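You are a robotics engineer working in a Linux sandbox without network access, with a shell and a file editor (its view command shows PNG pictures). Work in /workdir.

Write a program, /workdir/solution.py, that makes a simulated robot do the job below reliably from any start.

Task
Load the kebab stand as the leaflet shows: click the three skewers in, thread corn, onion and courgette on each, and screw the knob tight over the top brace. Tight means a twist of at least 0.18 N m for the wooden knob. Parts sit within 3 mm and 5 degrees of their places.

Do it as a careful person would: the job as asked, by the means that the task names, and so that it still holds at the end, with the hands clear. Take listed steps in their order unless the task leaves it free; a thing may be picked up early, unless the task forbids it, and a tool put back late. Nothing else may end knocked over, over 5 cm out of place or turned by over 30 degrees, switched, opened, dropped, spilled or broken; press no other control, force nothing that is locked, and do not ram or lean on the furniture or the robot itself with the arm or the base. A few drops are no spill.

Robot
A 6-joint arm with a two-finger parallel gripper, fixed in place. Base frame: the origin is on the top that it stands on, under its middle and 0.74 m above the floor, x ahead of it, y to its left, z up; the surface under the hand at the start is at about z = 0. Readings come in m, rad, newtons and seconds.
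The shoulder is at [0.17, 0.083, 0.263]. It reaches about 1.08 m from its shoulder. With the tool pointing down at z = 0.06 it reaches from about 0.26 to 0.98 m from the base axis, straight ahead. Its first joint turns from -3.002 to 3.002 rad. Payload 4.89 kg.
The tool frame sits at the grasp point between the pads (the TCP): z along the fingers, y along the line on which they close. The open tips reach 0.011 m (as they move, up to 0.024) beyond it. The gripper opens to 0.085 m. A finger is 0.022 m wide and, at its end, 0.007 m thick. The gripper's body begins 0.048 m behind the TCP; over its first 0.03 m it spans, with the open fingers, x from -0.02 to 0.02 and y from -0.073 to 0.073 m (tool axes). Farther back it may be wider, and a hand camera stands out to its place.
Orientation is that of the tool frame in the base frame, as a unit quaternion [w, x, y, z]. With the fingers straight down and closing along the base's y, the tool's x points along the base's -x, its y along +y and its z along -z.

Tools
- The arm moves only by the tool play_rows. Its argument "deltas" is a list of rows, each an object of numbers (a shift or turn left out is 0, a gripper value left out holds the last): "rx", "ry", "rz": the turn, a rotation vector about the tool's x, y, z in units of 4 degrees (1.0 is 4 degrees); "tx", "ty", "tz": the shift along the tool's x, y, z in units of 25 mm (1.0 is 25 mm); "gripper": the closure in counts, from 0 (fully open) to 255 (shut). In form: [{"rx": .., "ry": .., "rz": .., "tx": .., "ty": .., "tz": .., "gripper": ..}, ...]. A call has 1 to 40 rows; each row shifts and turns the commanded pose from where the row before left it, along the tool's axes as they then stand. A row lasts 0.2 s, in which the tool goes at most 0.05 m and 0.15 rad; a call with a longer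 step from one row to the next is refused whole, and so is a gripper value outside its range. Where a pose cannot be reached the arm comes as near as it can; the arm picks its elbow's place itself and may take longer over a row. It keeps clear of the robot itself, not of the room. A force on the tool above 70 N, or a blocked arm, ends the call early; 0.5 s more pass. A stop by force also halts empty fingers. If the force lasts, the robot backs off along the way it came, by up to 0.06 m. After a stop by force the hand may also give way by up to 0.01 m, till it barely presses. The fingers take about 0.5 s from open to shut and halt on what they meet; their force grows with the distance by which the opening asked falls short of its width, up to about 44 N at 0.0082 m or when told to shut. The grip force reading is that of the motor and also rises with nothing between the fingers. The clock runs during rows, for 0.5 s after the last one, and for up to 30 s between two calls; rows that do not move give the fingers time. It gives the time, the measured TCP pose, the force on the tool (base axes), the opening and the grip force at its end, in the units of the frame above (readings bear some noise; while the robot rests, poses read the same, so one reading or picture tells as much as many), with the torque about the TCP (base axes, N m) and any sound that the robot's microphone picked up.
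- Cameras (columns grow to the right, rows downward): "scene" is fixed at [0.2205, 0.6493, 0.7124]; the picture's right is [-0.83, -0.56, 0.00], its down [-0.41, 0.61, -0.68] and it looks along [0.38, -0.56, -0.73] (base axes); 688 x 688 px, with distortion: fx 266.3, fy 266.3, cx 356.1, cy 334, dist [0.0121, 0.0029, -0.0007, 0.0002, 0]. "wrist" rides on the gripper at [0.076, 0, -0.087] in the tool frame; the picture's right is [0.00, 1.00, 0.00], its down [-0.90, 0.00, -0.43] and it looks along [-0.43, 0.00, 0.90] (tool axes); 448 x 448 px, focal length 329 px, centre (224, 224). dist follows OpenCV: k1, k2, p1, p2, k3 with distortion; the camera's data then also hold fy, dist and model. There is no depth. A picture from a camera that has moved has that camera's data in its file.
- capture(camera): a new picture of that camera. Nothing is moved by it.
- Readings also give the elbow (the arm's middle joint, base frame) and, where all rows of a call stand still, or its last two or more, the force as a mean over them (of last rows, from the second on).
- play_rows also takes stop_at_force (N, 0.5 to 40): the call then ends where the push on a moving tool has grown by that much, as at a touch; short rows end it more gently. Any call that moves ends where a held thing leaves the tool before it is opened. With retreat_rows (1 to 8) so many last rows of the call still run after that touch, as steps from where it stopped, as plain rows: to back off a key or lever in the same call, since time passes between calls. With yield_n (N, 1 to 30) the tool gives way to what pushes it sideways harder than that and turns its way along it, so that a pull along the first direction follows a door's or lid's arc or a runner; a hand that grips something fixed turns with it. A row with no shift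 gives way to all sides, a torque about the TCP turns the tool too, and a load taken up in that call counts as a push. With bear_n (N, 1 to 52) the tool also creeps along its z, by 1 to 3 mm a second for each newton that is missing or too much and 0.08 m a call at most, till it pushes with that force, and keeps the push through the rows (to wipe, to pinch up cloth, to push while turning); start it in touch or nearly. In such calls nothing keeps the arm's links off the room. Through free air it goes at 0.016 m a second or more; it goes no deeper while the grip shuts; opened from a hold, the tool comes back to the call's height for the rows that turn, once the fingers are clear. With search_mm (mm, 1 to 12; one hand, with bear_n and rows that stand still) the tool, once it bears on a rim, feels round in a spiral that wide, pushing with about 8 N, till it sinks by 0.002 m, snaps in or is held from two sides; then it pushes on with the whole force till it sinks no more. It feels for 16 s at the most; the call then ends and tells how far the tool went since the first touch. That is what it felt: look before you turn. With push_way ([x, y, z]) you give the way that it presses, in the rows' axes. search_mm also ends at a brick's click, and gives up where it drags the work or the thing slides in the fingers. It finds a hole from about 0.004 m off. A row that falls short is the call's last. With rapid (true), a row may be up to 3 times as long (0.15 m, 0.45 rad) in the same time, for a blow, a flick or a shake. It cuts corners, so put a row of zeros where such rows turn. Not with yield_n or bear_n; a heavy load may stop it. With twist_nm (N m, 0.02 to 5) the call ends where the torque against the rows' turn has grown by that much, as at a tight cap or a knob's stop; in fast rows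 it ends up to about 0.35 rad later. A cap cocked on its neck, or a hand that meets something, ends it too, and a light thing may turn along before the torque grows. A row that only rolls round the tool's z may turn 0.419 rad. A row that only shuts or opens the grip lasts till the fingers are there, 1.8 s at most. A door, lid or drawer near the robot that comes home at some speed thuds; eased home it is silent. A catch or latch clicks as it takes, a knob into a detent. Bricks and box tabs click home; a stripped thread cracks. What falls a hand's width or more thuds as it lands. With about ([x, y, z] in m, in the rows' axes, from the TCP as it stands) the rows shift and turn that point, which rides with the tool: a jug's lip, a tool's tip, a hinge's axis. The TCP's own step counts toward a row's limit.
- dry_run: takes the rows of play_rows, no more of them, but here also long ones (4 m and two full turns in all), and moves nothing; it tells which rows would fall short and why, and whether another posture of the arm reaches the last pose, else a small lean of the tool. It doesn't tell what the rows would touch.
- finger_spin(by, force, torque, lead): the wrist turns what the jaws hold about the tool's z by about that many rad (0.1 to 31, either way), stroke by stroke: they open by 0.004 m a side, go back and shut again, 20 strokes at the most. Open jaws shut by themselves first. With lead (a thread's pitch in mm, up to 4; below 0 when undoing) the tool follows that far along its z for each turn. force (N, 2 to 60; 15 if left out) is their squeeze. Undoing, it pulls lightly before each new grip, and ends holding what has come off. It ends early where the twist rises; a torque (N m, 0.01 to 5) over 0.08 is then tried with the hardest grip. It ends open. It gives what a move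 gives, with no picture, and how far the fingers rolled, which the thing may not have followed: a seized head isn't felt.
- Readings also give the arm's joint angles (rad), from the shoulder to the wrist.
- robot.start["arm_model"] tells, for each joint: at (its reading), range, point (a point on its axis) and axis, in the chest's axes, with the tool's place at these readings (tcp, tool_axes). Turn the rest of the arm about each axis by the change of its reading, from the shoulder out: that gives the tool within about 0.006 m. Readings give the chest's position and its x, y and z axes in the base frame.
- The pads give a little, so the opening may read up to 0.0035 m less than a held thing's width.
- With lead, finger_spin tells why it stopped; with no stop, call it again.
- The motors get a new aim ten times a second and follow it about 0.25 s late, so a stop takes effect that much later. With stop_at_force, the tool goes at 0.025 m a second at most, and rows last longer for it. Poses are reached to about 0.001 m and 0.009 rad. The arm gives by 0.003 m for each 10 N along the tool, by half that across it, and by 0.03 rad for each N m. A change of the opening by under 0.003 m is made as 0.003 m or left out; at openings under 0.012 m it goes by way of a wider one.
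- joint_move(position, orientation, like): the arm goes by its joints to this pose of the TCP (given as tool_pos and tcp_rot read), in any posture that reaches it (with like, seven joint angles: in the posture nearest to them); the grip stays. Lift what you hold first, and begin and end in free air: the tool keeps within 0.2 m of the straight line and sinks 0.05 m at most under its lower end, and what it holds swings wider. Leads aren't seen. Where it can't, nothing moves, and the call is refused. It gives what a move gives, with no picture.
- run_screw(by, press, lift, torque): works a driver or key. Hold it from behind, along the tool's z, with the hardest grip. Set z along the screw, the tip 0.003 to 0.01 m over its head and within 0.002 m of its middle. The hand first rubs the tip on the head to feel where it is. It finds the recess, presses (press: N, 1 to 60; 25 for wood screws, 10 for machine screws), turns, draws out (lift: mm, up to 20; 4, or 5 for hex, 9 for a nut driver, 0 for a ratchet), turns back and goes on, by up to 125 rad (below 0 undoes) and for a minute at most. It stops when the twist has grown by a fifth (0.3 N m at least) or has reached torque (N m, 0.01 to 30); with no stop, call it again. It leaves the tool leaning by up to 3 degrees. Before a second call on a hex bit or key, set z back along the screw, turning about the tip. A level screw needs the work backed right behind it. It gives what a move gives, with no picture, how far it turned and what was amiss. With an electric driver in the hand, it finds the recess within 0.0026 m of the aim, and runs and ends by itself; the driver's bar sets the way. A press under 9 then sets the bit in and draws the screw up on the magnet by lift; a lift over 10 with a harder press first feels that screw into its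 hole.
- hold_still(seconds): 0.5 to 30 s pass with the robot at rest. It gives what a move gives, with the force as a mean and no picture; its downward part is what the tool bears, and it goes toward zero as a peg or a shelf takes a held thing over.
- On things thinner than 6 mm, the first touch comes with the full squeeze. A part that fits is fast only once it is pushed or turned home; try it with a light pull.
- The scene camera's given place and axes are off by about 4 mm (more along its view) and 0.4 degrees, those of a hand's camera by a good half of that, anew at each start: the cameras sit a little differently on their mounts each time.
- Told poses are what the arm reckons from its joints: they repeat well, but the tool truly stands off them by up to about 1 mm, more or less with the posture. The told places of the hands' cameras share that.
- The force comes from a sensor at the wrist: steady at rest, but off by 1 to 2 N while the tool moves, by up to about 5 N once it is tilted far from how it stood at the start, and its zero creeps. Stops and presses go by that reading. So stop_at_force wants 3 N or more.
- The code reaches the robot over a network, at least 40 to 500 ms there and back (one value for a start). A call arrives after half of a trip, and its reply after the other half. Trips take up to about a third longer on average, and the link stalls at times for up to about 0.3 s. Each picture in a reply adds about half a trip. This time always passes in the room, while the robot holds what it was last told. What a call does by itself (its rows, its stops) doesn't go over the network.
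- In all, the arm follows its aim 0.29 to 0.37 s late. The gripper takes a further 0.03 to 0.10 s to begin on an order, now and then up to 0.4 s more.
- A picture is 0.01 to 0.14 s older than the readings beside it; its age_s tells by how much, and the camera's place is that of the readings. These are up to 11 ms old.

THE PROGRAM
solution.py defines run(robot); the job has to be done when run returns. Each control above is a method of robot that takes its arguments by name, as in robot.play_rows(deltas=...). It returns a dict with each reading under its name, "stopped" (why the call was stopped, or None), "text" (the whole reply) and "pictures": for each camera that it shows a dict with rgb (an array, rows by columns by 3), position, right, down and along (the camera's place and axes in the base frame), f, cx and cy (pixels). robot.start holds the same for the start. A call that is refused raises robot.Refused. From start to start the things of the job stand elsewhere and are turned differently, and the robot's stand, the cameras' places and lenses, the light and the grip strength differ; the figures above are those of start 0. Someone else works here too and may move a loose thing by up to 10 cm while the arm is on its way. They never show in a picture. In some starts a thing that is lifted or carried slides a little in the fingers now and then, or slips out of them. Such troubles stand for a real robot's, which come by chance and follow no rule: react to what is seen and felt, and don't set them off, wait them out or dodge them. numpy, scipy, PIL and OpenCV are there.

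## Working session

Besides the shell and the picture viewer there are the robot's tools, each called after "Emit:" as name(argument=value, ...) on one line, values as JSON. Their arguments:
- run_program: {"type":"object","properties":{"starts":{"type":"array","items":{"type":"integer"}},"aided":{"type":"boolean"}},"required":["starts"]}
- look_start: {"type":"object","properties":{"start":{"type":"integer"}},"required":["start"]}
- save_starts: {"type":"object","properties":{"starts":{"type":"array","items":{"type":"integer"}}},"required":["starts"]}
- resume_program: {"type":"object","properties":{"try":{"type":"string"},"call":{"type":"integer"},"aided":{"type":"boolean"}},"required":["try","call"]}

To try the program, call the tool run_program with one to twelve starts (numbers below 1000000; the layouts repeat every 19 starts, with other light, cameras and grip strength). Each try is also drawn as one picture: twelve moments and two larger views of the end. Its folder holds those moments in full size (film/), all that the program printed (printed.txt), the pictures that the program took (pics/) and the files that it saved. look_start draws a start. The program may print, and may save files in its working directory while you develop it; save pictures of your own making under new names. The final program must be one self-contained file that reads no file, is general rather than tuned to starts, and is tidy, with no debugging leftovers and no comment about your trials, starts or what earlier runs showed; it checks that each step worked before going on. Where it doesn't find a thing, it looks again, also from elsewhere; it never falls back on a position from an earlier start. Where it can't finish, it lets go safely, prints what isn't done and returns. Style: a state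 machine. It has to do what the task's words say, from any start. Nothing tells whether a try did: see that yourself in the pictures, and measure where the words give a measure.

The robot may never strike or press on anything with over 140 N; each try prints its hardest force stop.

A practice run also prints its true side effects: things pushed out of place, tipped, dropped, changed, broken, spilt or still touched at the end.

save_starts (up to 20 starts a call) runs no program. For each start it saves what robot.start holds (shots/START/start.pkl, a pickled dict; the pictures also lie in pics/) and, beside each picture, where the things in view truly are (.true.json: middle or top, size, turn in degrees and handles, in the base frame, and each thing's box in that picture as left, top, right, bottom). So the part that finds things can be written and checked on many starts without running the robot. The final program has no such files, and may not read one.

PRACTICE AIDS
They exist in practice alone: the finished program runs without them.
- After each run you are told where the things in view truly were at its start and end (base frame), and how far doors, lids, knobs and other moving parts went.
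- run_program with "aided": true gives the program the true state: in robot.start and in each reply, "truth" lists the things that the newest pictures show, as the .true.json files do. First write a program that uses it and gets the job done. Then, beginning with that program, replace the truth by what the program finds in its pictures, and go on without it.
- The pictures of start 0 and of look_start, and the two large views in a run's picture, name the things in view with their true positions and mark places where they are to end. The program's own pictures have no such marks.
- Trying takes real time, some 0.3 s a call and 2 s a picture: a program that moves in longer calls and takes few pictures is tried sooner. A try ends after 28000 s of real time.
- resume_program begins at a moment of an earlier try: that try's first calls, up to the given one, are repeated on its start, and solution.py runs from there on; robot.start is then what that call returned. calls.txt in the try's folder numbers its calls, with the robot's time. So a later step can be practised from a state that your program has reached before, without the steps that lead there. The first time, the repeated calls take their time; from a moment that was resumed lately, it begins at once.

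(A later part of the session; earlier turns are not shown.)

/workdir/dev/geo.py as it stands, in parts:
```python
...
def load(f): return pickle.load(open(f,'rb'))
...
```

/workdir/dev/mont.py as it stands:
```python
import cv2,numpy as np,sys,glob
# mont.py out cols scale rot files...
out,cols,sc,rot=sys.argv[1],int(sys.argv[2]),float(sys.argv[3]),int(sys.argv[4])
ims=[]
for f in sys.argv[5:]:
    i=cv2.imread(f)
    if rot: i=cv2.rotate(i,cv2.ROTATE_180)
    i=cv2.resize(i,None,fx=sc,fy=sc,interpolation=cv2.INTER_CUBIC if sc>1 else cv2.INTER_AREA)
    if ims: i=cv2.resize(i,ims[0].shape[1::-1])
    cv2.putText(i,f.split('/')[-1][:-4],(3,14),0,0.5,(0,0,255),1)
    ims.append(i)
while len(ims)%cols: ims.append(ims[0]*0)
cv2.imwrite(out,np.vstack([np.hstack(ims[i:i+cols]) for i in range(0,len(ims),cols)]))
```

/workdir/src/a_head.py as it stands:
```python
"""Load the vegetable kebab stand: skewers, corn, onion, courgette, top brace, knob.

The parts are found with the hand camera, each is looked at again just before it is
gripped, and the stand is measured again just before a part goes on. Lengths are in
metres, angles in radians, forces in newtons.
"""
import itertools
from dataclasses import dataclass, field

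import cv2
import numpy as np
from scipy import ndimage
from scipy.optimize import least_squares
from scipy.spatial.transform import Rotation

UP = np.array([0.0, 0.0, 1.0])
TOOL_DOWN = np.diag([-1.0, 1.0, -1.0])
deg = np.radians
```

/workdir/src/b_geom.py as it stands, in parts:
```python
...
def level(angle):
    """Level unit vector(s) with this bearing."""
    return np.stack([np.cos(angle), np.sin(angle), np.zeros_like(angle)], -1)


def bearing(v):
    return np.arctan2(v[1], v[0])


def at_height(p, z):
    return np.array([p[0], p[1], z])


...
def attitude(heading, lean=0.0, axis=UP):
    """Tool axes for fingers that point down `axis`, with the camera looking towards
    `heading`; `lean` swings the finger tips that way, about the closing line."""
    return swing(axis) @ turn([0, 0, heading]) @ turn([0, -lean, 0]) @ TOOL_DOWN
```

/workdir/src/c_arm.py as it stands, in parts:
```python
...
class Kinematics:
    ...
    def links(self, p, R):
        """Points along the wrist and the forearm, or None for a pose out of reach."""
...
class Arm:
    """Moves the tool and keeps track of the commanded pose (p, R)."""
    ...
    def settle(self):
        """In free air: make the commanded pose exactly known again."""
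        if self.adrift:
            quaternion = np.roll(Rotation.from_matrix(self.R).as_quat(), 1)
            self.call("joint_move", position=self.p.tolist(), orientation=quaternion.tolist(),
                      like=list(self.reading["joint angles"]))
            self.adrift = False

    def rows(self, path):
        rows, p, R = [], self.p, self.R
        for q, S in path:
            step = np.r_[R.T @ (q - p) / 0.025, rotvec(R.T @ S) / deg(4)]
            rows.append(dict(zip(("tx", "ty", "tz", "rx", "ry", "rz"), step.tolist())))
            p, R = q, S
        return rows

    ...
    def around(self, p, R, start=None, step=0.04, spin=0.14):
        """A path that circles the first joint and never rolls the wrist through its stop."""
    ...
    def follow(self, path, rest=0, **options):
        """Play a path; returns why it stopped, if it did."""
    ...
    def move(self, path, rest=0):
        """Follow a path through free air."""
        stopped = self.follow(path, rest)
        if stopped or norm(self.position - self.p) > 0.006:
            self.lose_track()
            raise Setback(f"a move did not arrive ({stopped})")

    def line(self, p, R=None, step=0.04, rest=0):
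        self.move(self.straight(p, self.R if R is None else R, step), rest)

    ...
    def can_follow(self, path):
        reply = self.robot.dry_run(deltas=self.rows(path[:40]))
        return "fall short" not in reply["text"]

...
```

Emit:
run_program(starts=[9,14], aided=true)

```text
start 9: the program ran to its end; ended at 70 s after 45 calls; force stops 0; side effects: none; picture: runs/009_start9/film.png
truly, at the start (base frame, m): kebab stand middle [0.581, -0.28, 0.078], turned 177.0 degrees; corn wheel middle [0.343, -0.275, 0.023], turned 149.0 degrees; corn wheel middle [0.32, -0.027, 0.015], turned -129.0 degrees; corn wheel middle [0.563, -0.084, 0.015], turned -54.0 degrees; onion slice middle [0.236, -0.2, 0.018], turned 62.0 degrees; onion slice middle [0.525, -0.421, 0.012], turned -25.0 degrees; onion slice middle [0.434, -0.087, 0.012], turned 64.0 degrees; courgette slice middle [0.226, -0.32, 0.018], turned 123.0 degrees; courgette slice middle [0.447, -0.272, 0.022], turned -116.0 degrees; courgette slice middle [0.403, -0.387, 0.022], turned -138.0 degrees; top brace middle [0.788, -0.166, 0.009], turned 39.0 degrees; steel skewer middle [0.76, -0.3, 0.078], turned 176.0 degrees; steel skewer middle [0.756, -0.354, 0.078], turned 176.0 degrees; steel skewer middle [0.752, -0.409, 0.078], turned 176.0 degrees; wooden knob middle [0.67, -0.089, 0.016], turned 89.0 degrees; vegetable board middle [0.353, -0.28, 0.004], turned 180.0 degrees
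truly, at the end (base frame, m): kebab stand middle [0.581, -0.28, 0.078], turned 177.0 degrees; corn wheel middle [0.343, -0.275, 0.023], turned 149.0 degrees; corn wheel middle [0.32, -0.027, 0.015], turned -129.0 degrees; corn wheel middle [0.563, -0.084, 0.015], turned -54.0 degrees; onion slice middle [0.236, -0.2, 0.018], turned 62.0 degrees; onion slice middle [0.525, -0.421, 0.012], turned -25.0 degrees; onion slice middle [0.434, -0.087, 0.012], turned 64.0 degrees; courgette slice middle [0.226, -0.32, 0.018], turned 123.0 degrees; courgette slice middle [0.447, -0.272, 0.022], turned -116.0 degrees; courgette slice middle [0.403, -0.387, 0.022], turned -138.0 degrees; top brace middle [0.788, -0.166, 0.009], turned 39.0 degrees; steel skewer middle [0.76, -0.3, 0.078], turned 176.0 degrees; steel skewer middle [0.756, -0.354, 0.078], turned 176.0 degrees; steel skewer middle [0.752, -0.409, 0.078], turned 176.0 degrees; wooden knob middle [0.67, -0.089, 0.016], turned 89.0 degrees; skewer block middle [0.756, -0.354, 0.012], turned 176.0 degrees
0.4250888823266774 0.39204603944560357 0.13402104000000004 0.099993436148 0.24200452 [0.01684364 0.04049054 0.6839899 ] [0.0218, 0.046, 0.684] (np.float64(-0.7557863242924439), np.float64(-0.7557873225392936)) [-0.756, -0.14, 0.0, 2.142, 2.002, 1.571, -0.756]
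True True True True True True

start 14: the program crashed; ended at 6 s after 3 calls; force stops 0; side effects: none; picture: runs/009_start14/film.png
truly, at the start (base frame, m): kebab stand middle [0.214, 0.589, 0.078], turned 89.0 degrees; corn wheel middle [0.424, 0.293, 0.015], turned -57.0 degrees; corn wheel middle [0.382, 0.648, 0.015], turned -106.0 degrees; corn wheel middle [0.412, 0.565, 0.015], turned 133.0 degrees; onion slice middle [0.273, 0.456, 0.02], turned -26.0 degrees; onion slice middle [0.226, 0.209, 0.012], turned 88.0 degrees; onion slice middle [0.369, 0.16, 0.012], turned 79.0 degrees; courgette slice middle [0.144, 0.362, 0.022], turned 120.0 degrees; courgette slice middle [0.284, 0.371, 0.022], turned 73.0 degrees; courgette slice middle [0.347, 0.453, 0.022], turned 114.0 degrees; top brace middle [0.109, 0.807, 0.009], turned -158.0 degrees; steel skewer middle [0.306, 0.762, 0.078], turned -106.0 degrees; steel skewer middle [0.358, 0.747, 0.078], turned -106.0 degrees; steel skewer middle [0.411, 0.732, 0.078], turned -106.0 degrees; wooden knob middle [0.299, 0.832, 0.016], turned 135.0 degrees; vegetable board middle [0.25, 0.361, 0.004], turned -93.0 degrees
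truly, at the end (base frame, m): kebab stand middle [0.214, 0.589, 0.078], turned 89.0 degrees; corn wheel middle [0.424, 0.293, 0.015], turned -57.0 degrees; corn wheel middle [0.382, 0.648, 0.015], turned -106.0 degrees; corn wheel middle [0.412, 0.565, 0.015], turned 133.0 degrees; onion slice middle [0.273, 0.456, 0.02], turned -26.0 degrees; onion slice middle [0.226, 0.209, 0.012], turned 88.0 degrees; onion slice middle [0.369, 0.16, 0.012], turned 79.0 degrees; courgette slice middle [0.144, 0.362, 0.022], turned 120.0 degrees; courgette slice middle [0.284, 0.371, 0.022], turned 73.0 degrees; courgette slice middle [0.347, 0.453, 0.022], turned 114.0 degrees; top brace middle [0.109, 0.807, 0.009], turned -158.0 degrees; steel skewer middle [0.306, 0.762, 0.078], turned -106.0 degrees; steel skewer middle [0.358, 0.747, 0.078], turned -106.0 degrees; steel skewer middle [0.411, 0.732, 0.078], turned -106.0 degrees; wooden knob middle [0.299, 0.832, 0.016], turned 135.0 degrees
0.4250143811151106 0.391962764713828 0.13398282 0.10000310966999996 0.24209065999999999 [0.06177742 0.02289561 0.68728811] [0.0551, 0.023, 0.6873] (np.float64(1.4936558173375134), np.float64(1.4956559683636936)) [1.494, 0.054, 0.0, 2.018, 2.072, 1.571, 1.494]
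True Traceback (most recent call last):
  File "<frozen runpy>", line 203, in _run_module_as_main
  File "<frozen runpy>", line 88, in _run_code
  File "solution.py", line 264, in run
    a.move(a.around(p,R),rest=1); snap('survey')
    ~~~~~~^^^^^^^^^^^^^^^^^^^^^^
  File "solution.py", line 232, in move
    raise Setback(f"a move did not arrive ({stopped})")
<run_path>.Setback: a move did not arrive (None)
```

```bash
ls /workdir/runs
```

```text
002_start1
003_start1
004_start9
005_start9
006_start9
007_start9
008_start9
009_start14
009_start9
```

```bash
cd /workdir && cat runs/009_start14/calls.txt; sed -i 's/raise Setback(f"a move did not arrive ({stopped})")/raise Setback(f"a move did not arrive: {stopped or self.reading[\x27text\x27].splitlines()[-1]}")/' src/c_arm.py; cat > dev/t.py <<'E'
def run(robot):
    a=Arm(robot); k=a.kin; az=bearing(np.array([0.214,0.589,0])-k.pivot)
    a.line(at_height(a.p,0.38)); a.settle()
    p=at_height(k.pivot+0.36*level(az)+0.15*level(az+np.pi/2),0.37); R=attitude(az)
    path=a.around(p,R); print(len(path)); print(robot.dry_run(deltas=a.rows(path))['text'])
    a.follow(path,1); print(p,a.reading['text'])
E
cat src/a_head.py src/b_geom.py src/c_arm.py dev/t.py > solution.py; python3 dev/mont.py dev/v.png 1 1 0 runs/009_start14/film/11_*.png
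```

```text
1 1.6 s play_rows
2 2.8 s joint_move
3 5.4 s play_rows
```

Emit:
run_program(starts=[14])

```text
start 14: the program ran to its end; ended at 6 s after 4 calls; force stops 0; side effects: none; picture: runs/010_start14/film.png
truly, at the start (base frame, m): kebab stand middle [0.214, 0.589, 0.078], turned 89.0 degrees; corn wheel middle [0.424, 0.293, 0.015], turned -57.0 degrees; corn wheel middle [0.382, 0.648, 0.015], turned -106.0 degrees; corn wheel middle [0.412, 0.565, 0.015], turned 133.0 degrees; onion slice middle [0.273, 0.456, 0.02], turned -26.0 degrees; onion slice middle [0.226, 0.209, 0.012], turned 88.0 degrees; onion slice middle [0.369, 0.16, 0.012], turned 79.0 degrees; courgette slice middle [0.144, 0.362, 0.022], turned 120.0 degrees; courgette slice middle [0.284, 0.371, 0.022], turned 73.0 degrees; courgette slice middle [0.347, 0.453, 0.022], turned 114.0 degrees; top brace middle [0.109, 0.807, 0.009], turned -158.0 degrees; steel skewer middle [0.306, 0.762, 0.078], turned -106.0 degrees; steel skewer middle [0.358, 0.747, 0.078], turned -106.0 degrees; steel skewer middle [0.411, 0.732, 0.078], turned -106.0 degrees; wooden knob middle [0.299, 0.832, 0.016], turned 135.0 degrees; vegetable board middle [0.25, 0.361, 0.004], turned -93.0 degrees
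truly, at the end (base frame, m): kebab stand middle [0.214, 0.589, 0.078], turned 89.0 degrees; corn wheel middle [0.424, 0.293, 0.015], turned -57.0 degrees; corn wheel middle [0.382, 0.648, 0.015], turned -106.0 degrees; corn wheel middle [0.412, 0.565, 0.015], turned 133.0 degrees; onion slice middle [0.273, 0.456, 0.02], turned -26.0 degrees; onion slice middle [0.226, 0.209, 0.012], turned 88.0 degrees; onion slice middle [0.369, 0.16, 0.012], turned 79.0 degrees; courgette slice middle [0.144, 0.362, 0.022], turned 120.0 degrees; courgette slice middle [0.284, 0.371, 0.022], turned 73.0 degrees; courgette slice middle [0.347, 0.453, 0.022], turned 114.0 degrees; top brace middle [0.109, 0.807, 0.009], turned -158.0 degrees; steel skewer middle [0.306, 0.762, 0.078], turned -106.0 degrees; steel skewer middle [0.358, 0.747, 0.078], turned -106.0 degrees; steel skewer middle [0.411, 0.732, 0.078], turned -106.0 degrees; wooden knob middle [0.299, 0.832, 0.016], turned 135.0 degrees
10
would fall short: row 8, 9, 10 (row 8: the arm would meet the robot's body; short by 0.008 m and 0.105 rad; no clear posture reaches the last pose from here; it does with the tool turned by [-0.227, -0.14, 0.0] rad about the base axes)
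[0.00592676 0.3861332  0.37      ] t: 5.7
tool_pos: [-0.0034, 0.4112, 0.3735]
tcp_rot: [0.0, -0.455, 0.891, -0.001]
ft_force: [-0.3, 0.3, -0.5]
ft_torque: [-0.05, -0.03, 0.0]
finger_gap: 0.0852
finger_force: 0.0
joint angles: [1.396, -0.22, 0.0, 1.95, 1.728, 1.571, 0.452]
elbow: [0.0372, -0.0899, 0.678]
out of reach, approached as far as the arm can: row 8 (row 8: the arm would meet the robot's body; short by 0.008 m and 0.105 rad)
joints allow a turn about the tool's z of: [2.618, -3.491]
chest position: [-0.0, -0.0001, 0.2629]
chest axes: [[1.0, 0.0, 0.0], [0.0, 1.0, 0.0], [0.0, 0.0, 1.0]]
```

View /workdir/dev/v.png

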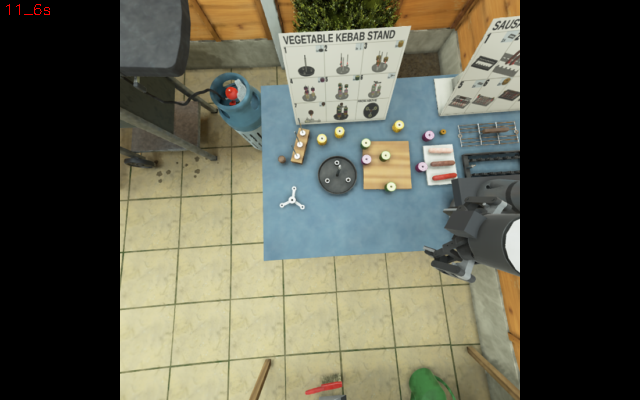

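```bash
cd /workdir && cat > dev/c1.py <<'E'
import pickle,time
def truth(r):
    T={}; tr=r['truth']
    for t in (tr['things'] if isinstance(tr,dict) else tr): T.setdefault(t['name'],[]).append(t)
    return T
CAM=np.array([0.076,0,-0.087])
def run(robot):
    a=Arm(robot); T=truth(robot.start); D=[]; k=a.kin
    def snap(tag):
        r=robot.capture(camera='wrist'); D.append(dict(tag=tag,pic=dict(r['pictures']['wrist']),p=a.position,R=a.axes,gap=a.gap,truth=r['truth']))
    def look(tag,target,z,h,ahead,side=0):
        for lean in (0,-8,8,-16,16,-24,24,32):
            R=attitude(h,deg(lean)); d=R@[-np.sin(ahead),0,np.cos(ahead)]
            p=target-d*(z+0.087-target[2])/-d[2]-R@CAM+side*level(h+np.pi/2)
            if k.links(p,R) is None: continue
            path=a.around(p,R)
            if a.can_follow(path):
                a.move(path,rest=1); snap(tag); return
        print('no view',tag)
    st=np.array(T['kebab stand'][0]['centre']); az=bearing(st-k.pivot); st[2]=0.025
    a.line(at_height(a.p,0.38)); a.settle()
    for r,side in ((0.37,1),(0.64,1),(0.91,1),(0.91,-1),(0.64,-1),(0.37,-1)):
        look('survey',at_height(k.pivot+r*level(az)+side*0.15*level(az+np.pi/2),0.02),0.37,az,deg(10))
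    a.move(a.around(at_height(st,0.33),attitude(az)))
    for h in (0,115,-115): look('stand',st,0.215,az+deg(h),deg(12))
    things=[t for n in ('corn wheel','onion slice','courgette slice') for t in sorted(T[n],key=lambda t:-t['tilt'])[:1]]+T['wooden knob']+T['top brace']+T['steel skewer'][1:2]
    for t in things:
        c=np.array(t['centre']); h=bearing(c-k.pivot); c[2]=0.03
        for side in (1,-1):
            look(t['name'],c,0.33 if c[1]<-0.5 else 0.25 if t['name'] in('steel skewer','wooden knob') else 0.22,h,deg(14),side*0.065)
    pickle.dump(D,open('data.pkl','wb'))
E
cat src/a_head.py src/b_geom.py src/c_arm.py dev/c1.py > solution.py
```

```text
(no output)
```

Emit:
run_program(starts=[14,0,2,4,5,8,12,15,17,6], aided=true)

```text
start 14: the program ran to its end; ended at 86 s after 67 calls; force stops 0; side effects: none; picture: runs/011_start14/film.png
truly, at the start (base frame, m): kebab stand middle [0.214, 0.589, 0.078], turned 89.0 degrees; corn wheel middle [0.424, 0.293, 0.015], turned -57.0 degrees; corn wheel middle [0.382, 0.648, 0.015], turned -106.0 degrees; corn wheel middle [0.412, 0.565, 0.015], turned 133.0 degrees; onion slice middle [0.273, 0.456, 0.02], turned -26.0 degrees; onion slice middle [0.226, 0.209, 0.012], turned 88.0 degrees; onion slice middle [0.369, 0.16, 0.012], turned 79.0 degrees; courgette slice middle [0.144, 0.362, 0.022], turned 120.0 degrees; courgette slice middle [0.284, 0.371, 0.022], turned 73.0 degrees; courgette slice middle [0.347, 0.453, 0.022], turned 114.0 degrees; top brace middle [0.109, 0.807, 0.009], turned -158.0 degrees; steel skewer middle [0.306, 0.762, 0.078], turned -106.0 degrees; steel skewer middle [0.358, 0.747, 0.078], turned -106.0 degrees; steel skewer middle [0.411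, 0.732, 0.078], turned -106.0 degrees; wooden knob middle [0.299, 0.832, 0.016], turned 135.0 degrees; vegetable board middle [0.25, 0.361, 0.004], turned -93.0 degrees
truly, at the end (base frame, m): kebab stand middle [0.214, 0.589, 0.078], turned 89.0 degrees; corn wheel middle [0.424, 0.293, 0.015], turned -57.0 degrees; corn wheel middle [0.382, 0.648, 0.015], turned -106.0 degrees; corn wheel middle [0.412, 0.565, 0.015], turned 133.0 degrees; onion slice middle [0.273, 0.456, 0.02], turned -26.0 degrees; onion slice middle [0.226, 0.209, 0.012], turned 88.0 degrees; onion slice middle [0.369, 0.16, 0.012], turned 79.0 degrees; courgette slice middle [0.144, 0.362, 0.022], turned 120.0 degrees; courgette slice middle [0.284, 0.371, 0.022], turned 73.0 degrees; courgette slice middle [0.347, 0.453, 0.022], turned 114.0 degrees; top brace middle [0.109, 0.807, 0.009], turned -158.0 degrees; steel skewer middle [0.306, 0.762, 0.078], turned -106.0 degrees; steel skewer middle [0.358, 0.747, 0.078], turned -106.0 degrees; steel skewer middle [0.411, 0.732, 0.078], turned -106.0 degrees; wooden knob middle [0.299, 0.832, 0.016], turned 135.0 degrees; skewer block middle [0.358, 0.747, 0.012], turned -106.0 degrees

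start 0: the program ran to its end; ended at 65 s after 66 calls; force stops 0; side effects: none; picture: runs/011_start0/film.png
truly, at the start (base frame, m): kebab stand middle [0.763, -0.137, 0.078], turned 0.0 degrees; corn wheel middle [0.411, -0.257, 0.023], turned -6.0 degrees; corn wheel middle [0.499, -0.251, 0.023], turned 140.0 degrees; corn wheel middle [0.612, -0.043, 0.015], turned 173.0 degrees; onion slice middle [0.441, -0.074, 0.012], turned 137.0 degrees; onion slice middle [0.476, -0.4, 0.02], turned 154.0 degrees; onion slice middle [0.494, -0.323, 0.02], turned -97.0 degrees; courgette slice middle [0.713, -0.369, 0.014], turned 21.0 degrees; courgette slice middle [0.794, -0.277, 0.014], turned 70.0 degrees; courgette slice middle [0.397, -0.381, 0.022], turned 5.0 degrees; top brace middle [0.932, -0.201, 0.009], turned -174.0 degrees; steel skewer middle [0.875, -0.311, 0.078], turned -175.0 degrees; steel skewer middle [0.879, -0.366, 0.078], turned -175.0 degrees; steel skewer middle [0.884, -0.421, 0.078], turned -175.0 degrees; wooden knob middle [0.948, -0.331, 0.016], turned 147.0 degrees; vegetable board middle [0.501, -0.296, 0.004], turned 166.0 degrees
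truly, at the end (base frame, m): kebab stand middle [0.841, -0.088, 0.078], turned 1.0 degrees; corn wheel middle [0.411, -0.257, 0.023], turned -6.0 degrees; corn wheel middle [0.499, -0.251, 0.023], turned 140.0 degrees; corn wheel middle [0.612, -0.043, 0.015], turned 173.0 degrees; onion slice middle [0.441, -0.074, 0.012], turned 137.0 degrees; onion slice middle [0.476, -0.4, 0.02], turned 154.0 degrees; onion slice middle [0.494, -0.323, 0.02], turned -97.0 degrees; courgette slice middle [0.713, -0.369, 0.014], turned 21.0 degrees; courgette slice middle [0.794, -0.277, 0.014], turned 70.0 degrees; courgette slice middle [0.397, -0.381, 0.022], turned 5.0 degrees; top brace middle [0.932, -0.201, 0.009], turned -174.0 degrees; steel skewer middle [0.875, -0.311, 0.078], turned -175.0 degrees; steel skewer middle [0.879, -0.366, 0.078], turned -175.0 degrees; steel skewer middle [0.884, -0.421, 0.078], turned -175.0 degrees; wooden knob middle [0.948, -0.331, 0.016], turned 147.0 degrees; leaflet middle [0.705, -0.564, 0.133], turned -180.0 degrees

start 2: the program ran to its end; ended at 94 s after 66 calls; force stops 0; side effects: none; picture: runs/011_start2/film.png
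truly, at the start (base frame, m): kebab stand middle [0.625, -0.28, 0.078], turned -180.0 degrees; corn wheel middle [0.433, -0.236, 0.023], turned 100.0 degrees; corn wheel middle [0.266, -0.153, 0.015], turned 5.0 degrees; corn wheel middle [0.278, -0.274, 0.02], turned -78.0 degrees; onion slice middle [0.474, -0.406, 0.017], turned 25.0 degrees; onion slice middle [0.563, -0.423, 0.012], turned -31.0 degrees; onion slice middle [0.254, -0.381, 0.012], turned 164.0 degrees; courgette slice middle [0.281, -0.455, 0.014], turned -26.0 degrees; courgette slice middle [0.364, -0.346, 0.022], turned 165.0 degrees; courgette slice middle [0.332, -0.072, 0.014], turned -123.0 degrees; top brace middle [0.89, -0.25, 0.009], turned 141.0 degrees; steel skewer middle [0.765, -0.196, 0.078], turned 178.0 degrees; steel skewer middle [0.763, -0.251, 0.078], turned 178.0 degrees; steel skewer middle [0.761, -0.306, 0.078], turned 178.0 degrees; wooden knob middle [0.691, -0.143, 0.016], turned 153.0 degrees; knurled nut middle [0.14, -0.385, 0.008], turned -180.0 degrees
truly, at the end (base frame, m): kebab stand middle [0.625, -0.28, 0.078], turned -180.0 degrees; corn wheel middle [0.433, -0.236, 0.023], turned 100.0 degrees; corn wheel middle [0.266, -0.153, 0.015], turned 5.0 degrees; corn wheel middle [0.278, -0.274, 0.02], turned -78.0 degrees; onion slice middle [0.474, -0.406, 0.017], turned 25.0 degrees; onion slice middle [0.563, -0.423, 0.012], turned -31.0 degrees; onion slice middle [0.254, -0.381, 0.012], turned 164.0 degrees; courgette slice middle [0.281, -0.455, 0.014], turned -26.0 degrees; courgette slice middle [0.364, -0.346, 0.022], turned 165.0 degrees; courgette slice middle [0.332, -0.072, 0.014], turned -123.0 degrees; top brace middle [0.89, -0.25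, 0.009], turned 141.0 degrees; steel skewer middle [0.765, -0.196, 0.078], turned 178.0 degrees; steel skewer middle [0.763, -0.251, 0.078], turned 178.0 degrees; steel skewer middle [0.761, -0.306, 0.078], turned 178.0 degrees; wooden knob middle [0.691, -0.143, 0.016], turned 153.0 degrees; skewer block middle [0.763, -0.251, 0.012], turned 178.0 degrees

start 4: the program ran to its end; ended at 72 s after 66 calls; force stops 0; side effects: none; picture: runs/011_start4/film.png
truly, at the start (base frame, m): kebab stand middle [0.713, -0.129, 0.078], turned -72.0 degrees; corn wheel middle [0.682, -0.294, 0.015], turned -105.0 degrees; corn wheel middle [0.28, -0.432, 0.015], turned 134.0 degrees; corn wheel middle [0.366, -0.321, 0.023], turned 29.0 degrees; onion slice middle [0.353, -0.457, 0.012], turned -82.0 degrees; onion slice middle [0.387, -0.202, 0.02], turned -42.0 degrees; onion slice middle [0.608, -0.384, 0.012], turned 71.0 degrees; courgette slice middle [0.459, -0.148, 0.022], turned 176.0 degrees; courgette slice middle [0.687, -0.418, 0.014], turned 24.0 degrees; courgette slice middle [0.469, -0.428, 0.014], turned -84.0 degrees; top brace middle [0.921, -0.206, 0.009], turned 156.0 degrees; steel skewer middle [0.761, -0.293, 0.078], turned -171.0 degrees; steel skewer middle [0.77, -0.347, 0.078], turned -171.0 degrees; steel skewer middle [0.779, -0.402, 0.078], turned -171.0 degrees; wooden knob middle [0.895, -0.399, 0.016], turned 61.0 degrees; vegetable board middle [0.429, -0.255, 0.004], turned 170.0 degrees
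truly, at the end (base frame, m): kebab stand middle [0.713, -0.129, 0.078], turned -72.0 degrees; corn wheel middle [0.682, -0.294, 0.015], turned -105.0 degrees; corn wheel middle [0.28, -0.432, 0.015], turned 134.0 degrees; corn wheel middle [0.366, -0.321, 0.023], turned 29.0 degrees; onion slice middle [0.353, -0.457, 0.012], turned -82.0 degrees; onion slice middle [0.387, -0.202, 0.02], turned -42.0 degrees; onion slice middle [0.608, -0.384, 0.012], turned 71.0 degrees; courgette slice middle [0.459, -0.148, 0.022], turned 176.0 degrees; courgette slice middle [0.687, -0.418, 0.014], turned 24.0 degrees; courgette slice middle [0.469, -0.428, 0.014], turned -84.0 degrees; top brace middle [0.921, -0.206, 0.009], turned 156.0 degrees; steel skewer middle [0.761, -0.293, 0.078], turned -171.0 degrees; steel skewer middle [0.77, -0.347, 0.078], turned -171.0 degrees; steel skewer middle [0.779, -0.402, 0.078], turned -171.0 degrees; wooden knob middle [0.895, -0.399, 0.016], turned 61.0 degrees; skewer block middle [0.77, -0.347, 0.012], turned -171.0 degrees

start 5: the program ran to its end; ended at 61 s after 66 calls; force stops 0; side effects: none; picture: runs/011_start5/film.png
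truly, at the start (base frame, m): kebab stand middle [0.728, -0.295, 0.078], turned -179.0 degrees; corn wheel middle [0.649, -0.021, 0.015], turned -123.0 degrees; corn wheel middle [0.453, -0.026, 0.015], turned 158.0 degrees; corn wheel middle [0.338, -0.398, 0.015], turned 105.0 degrees; onion slice middle [0.513, -0.377, 0.02], turned 163.0 degrees; onion slice middle [0.601, -0.221, 0.02], turned -93.0 degrees; onion slice middle [0.59, -0.406, 0.017], turned 1.0 degrees; courgette slice middle [0.719, -0.098, 0.014], turned -3.0 degrees; courgette slice middle [0.434, -0.302, 0.022], turned 21.0 degrees; courgette slice middle [0.442, -0.525, 0.014], turned 12.0 degrees; top brace middle [0.834, -0.104, 0.009], turned 70.0 degrees; steel skewer middle [0.865, -0.301, 0.078], turned -164.0 degrees; steel skewer middle [0.881, -0.354, 0.078], turned -164.0 degrees; steel skewer middle [0.896, -0.407, 0.078], turned -164.0 degrees; wooden knob middle [0.977, -0.357, 0.016], turned 92.0 degrees; vegetable board middle [0.503, -0.28, 0.004], turned -180.0 degrees
truly, at the end (base frame, m): kebab stand middle [0.728, -0.295, 0.078], turned -179.0 degrees; corn wheel middle [0.649, -0.021, 0.015], turned -123.0 degrees; corn wheel middle [0.453, -0.026, 0.015], turned 158.0 degrees; corn wheel middle [0.338, -0.398, 0.015], turned 105.0 degrees; onion slice middle [0.513, -0.377, 0.02], turned 163.0 degrees; onion slice middle [0.601, -0.221, 0.02], turned -93.0 degrees; onion slice middle [0.59, -0.406, 0.017], turned 1.0 degrees; courgette slice middle [0.719, -0.098, 0.014], turned -3.0 degrees; courgette slice middle [0.434, -0.302, 0.022], turned 21.0 degrees; courgette slice middle [0.442, -0.525, 0.014], turned 12.0 degrees; top brace middle [0.834, -0.104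, 0.009], turned 70.0 degrees; steel skewer middle [0.865, -0.301, 0.078], turned -164.0 degrees; steel skewer middle [0.881, -0.354, 0.078], turned -164.0 degrees; steel skewer middle [0.896, -0.407, 0.078], turned -164.0 degrees; wooden knob middle [0.977, -0.357, 0.016], turned 92.0 degrees; leaflet middle [0.719, -0.563, 0.133], turned -179.0 degrees

start 8: the program ran to its end; ended at 67 s after 66 calls; force stops 0; side effects: none; picture: runs/011_start8/film.png
truly, at the start (base frame, m): kebab stand middle [0.683, -0.289, 0.078], turned -180.0 degrees; corn wheel middle [0.336, -0.349, 0.021], turned 41.0 degrees; corn wheel middle [0.519, -0.029, 0.015], turned -56.0 degrees; corn wheel middle [0.552, -0.403, 0.021], turned -92.0 degrees; onion slice middle [0.44, -0.077, 0.012], turned 119.0 degrees; onion slice middle [0.462, -0.411, 0.016], turned -133.0 degrees; onion slice middle [0.329, -0.442, 0.012], turned 68.0 degrees; courgette slice middle [0.34, -0.112, 0.014], turned 30.0 degrees; courgette slice middle [0.817, -0.209, 0.014], turned -10.0 degrees; courgette slice middle [0.398, -0.274, 0.022], turned 114.0 degrees; top brace middle [0.952, -0.342, 0.009], turned 153.0 degrees; steel skewer middle [0.815, -0.292, 0.078], turned -177.0 degrees; steel skewer middle [0.818, -0.347, 0.078], turned -177.0 degrees; steel skewer middle [0.82, -0.402, 0.078], turned -177.0 degrees; wooden knob middle [0.674, -0.098, 0.016], turned -18.0 degrees; pork sausage middle [0.218, -0.295, 0.02], turned -95.0 degrees
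truly, at the end (base frame, m): kebab stand middle [0.683, -0.289, 0.078], turned -180.0 degrees; corn wheel middle [0.336, -0.349, 0.021], turned 41.0 degrees; corn wheel middle [0.519, -0.029, 0.015], turned -56.0 degrees; corn wheel middle [0.552, -0.403, 0.021], turned -92.0 degrees; onion slice middle [0.44, -0.077, 0.012], turned 119.0 degrees; onion slice middle [0.462, -0.411, 0.016], turned -133.0 degrees; onion slice middle [0.329, -0.442, 0.012], turned 68.0 degrees; courgette slice middle [0.34, -0.112, 0.014], turned 30.0 degrees; courgette slice middle [0.817, -0.209, 0.014], turned -10.0 degrees; courgette slice middle [0.398, -0.274, 0.022], turned 114.0 degrees; top brace middle [0.952, -0.342, 0.009], turned 153.0 degrees; steel skewer middle [0.815, -0.292, 0.078], turned -177.0 degrees; steel skewer middle [0.818, -0.347, 0.078], turned -177.0 degrees; steel skewer middle [0.82, -0.402, 0.078], turned -177.0 degrees; wooden knob middle [0.674, -0.098, 0.016], turned -18.0 degrees; skewer block middle [0.818, -0.347, 0.012], turned -177.0 degrees

start 12: the program ran to its end; ended at 71 s after 66 calls; force stops 0; side effects: none; picture: runs/011_start12/film.png
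truly, at the start (base frame, m): kebab stand middle [0.625, -0.28, 0.078], turned -180.0 degrees; corn wheel middle [0.478, -0.204, 0.023], turned 180.0 degrees; corn wheel middle [0.281, -0.269, 0.02], turned -147.0 degrees; corn wheel middle [0.274, -0.191, 0.019], turned -128.0 degrees; onion slice middle [0.388, -0.185, 0.02], turned -90.0 degrees; onion slice middle [0.573, -0.09, 0.012], turned 91.0 degrees; onion slice middle [0.471, -0.103, 0.012], turned -134.0 degrees; courgette slice middle [0.409, -0.264, 0.022], turned -26.0 degrees; courgette slice middle [0.317, -0.458, 0.014], turned 57.0 degrees; courgette slice middle [0.213, -0.381, 0.014], turned -168.0 degrees; top brace middle [0.852, -0.18, 0.009], turned -125.0 degrees; steel skewer middle [0.766, -0.314, 0.078], turned -157.0 degrees; steel skewer middle [0.787, -0.365, 0.078], turned -157.0 degrees; steel skewer middle [0.809, -0.415, 0.078], turned -157.0 degrees; wooden knob middle [0.867, -0.559, 0.016], turned 154.0 degrees; pork sausage middle [0.168, -0.295, 0.02], turned -95.0 degrees
truly, at the end (base frame, m): kebab stand middle [0.625, -0.28, 0.078], turned -180.0 degrees; corn wheel middle [0.478, -0.204, 0.023], turned 180.0 degrees; corn wheel middle [0.281, -0.269, 0.02], turned -147.0 degrees; corn wheel middle [0.274, -0.191, 0.019], turned -128.0 degrees; onion slice middle [0.388, -0.185, 0.02], turned -90.0 degrees; onion slice middle [0.573, -0.09, 0.012], turned 91.0 degrees; onion slice middle [0.471, -0.103, 0.012], turned -134.0 degrees; courgette slice middle [0.409, -0.264, 0.022], turned -26.0 degrees; courgette slice middle [0.317, -0.458, 0.014], turned 57.0 degrees; courgette slice middle [0.213, -0.381, 0.014], turned -168.0 degrees; top brace middle [0.852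, -0.18, 0.009], turned -125.0 degrees; steel skewer middle [0.766, -0.314, 0.078], turned -157.0 degrees; steel skewer middle [0.787, -0.365, 0.078], turned -157.0 degrees; steel skewer middle [0.809, -0.415, 0.078], turned -157.0 degrees; wooden knob middle [0.867, -0.559, 0.016], turned 154.0 degrees; skewer block middle [0.787, -0.365, 0.012], turned -157.0 degrees

start 15: the program ran to its end; ended at 74 s after 66 calls; force stops 0; side effects: none; picture: runs/011_start15/film.png
truly, at the start (base frame, m): kebab stand middle [0.573, -0.294, 0.078], turned -180.0 degrees; corn wheel middle [0.707, -0.19, 0.015], turned -155.0 degrees; corn wheel middle [0.213, -0.259, 0.015], turned 179.0 degrees; corn wheel middle [0.308, -0.406, 0.02], turned 18.0 degrees; onion slice middle [0.424, -0.096, 0.012], turned -3.0 degrees; onion slice middle [0.228, -0.182, 0.016], turned -68.0 degrees; onion slice middle [0.33, -0.291, 0.02], turned 42.0 degrees; courgette slice middle [0.553, -0.101, 0.014], turned 62.0 degrees; courgette slice middle [0.428, -0.28, 0.022], turned -60.0 degrees; courgette slice middle [0.242, -0.452, 0.014], turned -179.0 degrees; top brace middle [0.823, -0.113, 0.009], turned -162.0 degrees; steel skewer middle [0.718, -0.29, 0.078], turned -168.0 degrees; steel skewer middle [0.73, -0.344, 0.078], turned -168.0 degrees; steel skewer middle [0.741, -0.398, 0.078], turned -168.0 degrees; wooden knob middle [0.622, -0.087, 0.016], turned -36.0 degrees; leaflet middle [-0.12, -0.564, 0.133], turned -180.0 degrees
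truly, at the end (base frame, m): kebab stand middle [0.573, -0.294, 0.078], turned -180.0 degrees; corn wheel middle [0.707, -0.19, 0.015], turned -155.0 degrees; corn wheel middle [0.213, -0.259, 0.015], turned 179.0 degrees; corn wheel middle [0.308, -0.406, 0.02], turned 18.0 degrees; onion slice middle [0.424, -0.096, 0.012], turned -3.0 degrees; onion slice middle [0.228, -0.182, 0.016], turned -68.0 degrees; onion slice middle [0.33, -0.291, 0.02], turned 42.0 degrees; courgette slice middle [0.553, -0.101, 0.014], turned 62.0 degrees; courgette slice middle [0.428, -0.28, 0.022], turned -60.0 degrees; courgette slice middle [0.242, -0.452, 0.014], turned -179.0 degrees; top brace middle [0.823, -0.113, 0.009], turned -162.0 degrees; steel skewer middle [0.718, -0.29, 0.078], turned -168.0 degrees; steel skewer middle [0.73, -0.344, 0.078], turned -168.0 degrees; steel skewer middle [0.741, -0.398, 0.078], turned -168.0 degrees; wooden knob middle [0.622, -0.087, 0.016], turned -36.0 degrees; skewer block middle [0.73, -0.344, 0.012], turned -168.0 degrees

start 17: the program ran to its end; ended at 79 s after 66 calls; force stops 0; side effects: none; picture: runs/011_start17/film.png
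truly, at the start (base frame, m): kebab stand middle [0.724, -0.267, 0.078], turned -178.0 degrees; corn wheel middle [0.578, -0.204, 0.023], turned 180.0 degrees; corn wheel middle [0.376, -0.283, 0.019], turned -93.0 degrees; corn wheel middle [0.543, -0.051, 0.015], turned 92.0 degrees; onion slice middle [0.664, -0.079, 0.012], turned -24.0 degrees; onion slice middle [0.448, -0.244, 0.02], turned 173.0 degrees; onion slice middle [0.371, -0.453, 0.012], turned 49.0 degrees; courgette slice middle [0.559, -0.122, 0.014], turned 134.0 degrees; courgette slice middle [0.72, -0.413, 0.014], turned 101.0 degrees; courgette slice middle [0.393, -0.162, 0.019], turned -24.0 degrees; top brace middle [0.917, -0.147, 0.009], turned 6.0 degrees; steel skewer middle [0.873, -0.3, 0.078], turned -174.0 degrees; steel skewer middle [0.88, -0.355, 0.078], turned -174.0 degrees; steel skewer middle [0.886, -0.409, 0.078], turned -174.0 degrees; wooden knob middle [1.026, -0.25, 0.016], turned -3.0 degrees; vegetable board middle [0.503, -0.28, 0.004], turned 180.0 degrees
truly, at the end (base frame, m): kebab stand middle [0.724, -0.267, 0.078], turned -178.0 degrees; corn wheel middle [0.578, -0.204, 0.023], turned 180.0 degrees; corn wheel middle [0.376, -0.283, 0.019], turned -93.0 degrees; corn wheel middle [0.543, -0.051, 0.015], turned 92.0 degrees; onion slice middle [0.664, -0.079, 0.012], turned -24.0 degrees; onion slice middle [0.448, -0.244, 0.02], turned 173.0 degrees; onion slice middle [0.371, -0.453, 0.012], turned 49.0 degrees; courgette slice middle [0.559, -0.122, 0.014], turned 134.0 degrees; courgette slice middle [0.72, -0.413, 0.014], turned 101.0 degrees; courgette slice middle [0.393, -0.162, 0.019], turned -24.0 degrees; top brace middle [0.917, -0.147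, 0.009], turned 6.0 degrees; steel skewer middle [0.873, -0.3, 0.078], turned -174.0 degrees; steel skewer middle [0.88, -0.355, 0.078], turned -174.0 degrees; steel skewer middle [0.886, -0.409, 0.078], turned -174.0 degrees; wooden knob middle [1.026, -0.25, 0.016], turned -3.0 degrees; leaflet middle [0.717, -0.565, 0.133], turned -179.0 degrees

start 6: the program ran to its end; ended at 84 s after 66 calls; force stops 0; side effects: none; picture: runs/011_start6/film.png
truly, at the start (base frame, m): kebab stand middle [0.325, 0.684, 0.078], turned -87.0 degrees; corn wheel middle [0.221, 0.509, 0.023], turned -113.0 degrees; corn wheel middle [0.106, 0.581, 0.015], turned 145.0 degrees; corn wheel middle [0.366, 0.468, 0.023], turned -170.0 degrees; onion slice middle [0.05, 0.402, 0.012], turned -134.0 degrees; onion slice middle [0.384, 0.267, 0.012], turned 112.0 degrees; onion slice middle [0.179, 0.714, 0.012], turned -60.0 degrees; courgette slice middle [0.018, 0.489, 0.014], turned 16.0 degrees; courgette slice middle [0.395, 0.385, 0.022], turned -94.0 degrees; courgette slice middle [0.313, 0.394, 0.022], turned -166.0 degrees; top brace middle [0.05, 0.832, 0.009], turned -26.0 degrees; steel skewer middle [0.287, 0.836, 0.078], turned -93.0 degrees; steel skewer middle [0.342, 0.833, 0.078], turned -93.0 degrees; steel skewer middle [0.397, 0.831, 0.078], turned -93.0 degrees; wooden knob middle [0.312, 0.954, 0.016], turned 92.0 degrees; vegetable board middle [0.29, 0.468, 0.004], turned -90.0 degrees
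truly, at the end (base frame, m): kebab stand middle [0.325, 0.684, 0.078], turned -87.0 degrees; corn wheel middle [0.106, 0.581, 0.015], turned 145.0 degrees; corn wheel middle [0.366, 0.468, 0.023], turned -170.0 degrees; onion slice middle [0.05, 0.402, 0.012], turned -134.0 degrees; onion slice middle [0.384, 0.267, 0.012], turned 112.0 degrees; onion slice middle [0.179, 0.714, 0.012], turned -60.0 degrees; courgette slice middle [0.018, 0.489, 0.014], turned 16.0 degrees; courgette slice middle [0.395, 0.385, 0.022], turned -94.0 degrees; top brace middle [0.05, 0.832, 0.009], turned -26.0 degrees; steel skewer middle [0.287, 0.836, 0.078], turned -93.0 degrees; steel skewer middle [0.342, 0.833, 0.078], turned -93.0 degrees; steel skewer middle [0.397, 0.831, 0.078], turned -93.0 degrees; wooden knob middle [0.312, 0.954, 0.016], turned 92.0 degrees; skewer block middle [0.342, 0.833, 0.012], turned -93.0 degrees; leaflet middle [0.548, 0.611, 0.133], turned -87.0 degrees; vegetable board middle [0.29, 0.468, 0.004], turned -90.0 degrees
```

```bash
ls /workdir/runs
```

```text
002_start1
003_start1
004_start9
005_start9
006_start9
007_start9
008_start9
009_start14
009_start9
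010_start14
011_start0
011_start12
011_start14
011_start15
011_start17
011_start2
011_start4
011_start5
011_start6
011_start8
```

```bash
cd /workdir && cat > dev/data.py <<'E'
import pickle,glob,numpy as np,cv2
def load_all():
    out={}
    for f in sorted(glob.glob('/workdir/runs/011_start*/data.pkl'))+['/workdir/runs/009_start9/data.pkl']:
        out[int(f.split('start')[1].split('/')[0])]=pickle.load(open(f,'rb'))
    return dict(sorted(out.items()))
def things(d):
    t=d['truth']; return t['things'] if isinstance(t,dict) else t
def grid(ims,cols,f,sc=1):
    ims=[np.ascontiguousarray(i) for i in ims]
    h=max(i.shape[0] for i in ims); w=max(i.shape[1] for i in ims)
    ims=[cv2.copyMakeBorder(i if i.ndim==3 else cv2.cvtColor(i,cv2.COLOR_GRAY2RGB),0,h-i.shape[0],0,w-i.shape[1],0) for i in ims]
    while len(ims)%cols: ims.append(ims[0]*0)
    m=np.vstack([np.hstack(ims[i:i+cols]) for i in range(0,len(ims),cols)])
    if sc!=1: m=cv2.resize(m,None,fx=sc,fy=sc,interpolation=cv2.INTER_AREA if sc<1 else cv2.INTER_CUBIC)
    cv2.imwrite(f,m[...,::-1])
E
python3 - <<'E'
import sys; sys.path.insert(0,'/workdir/dev')
from data import *
A=load_all()
grid([d['pic']['rgb'] for s in (4,12,15,17) for d in A[s][:6]],6,'/workdir/dev/v.png',0.72)
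E
```

```text
(no output)
```

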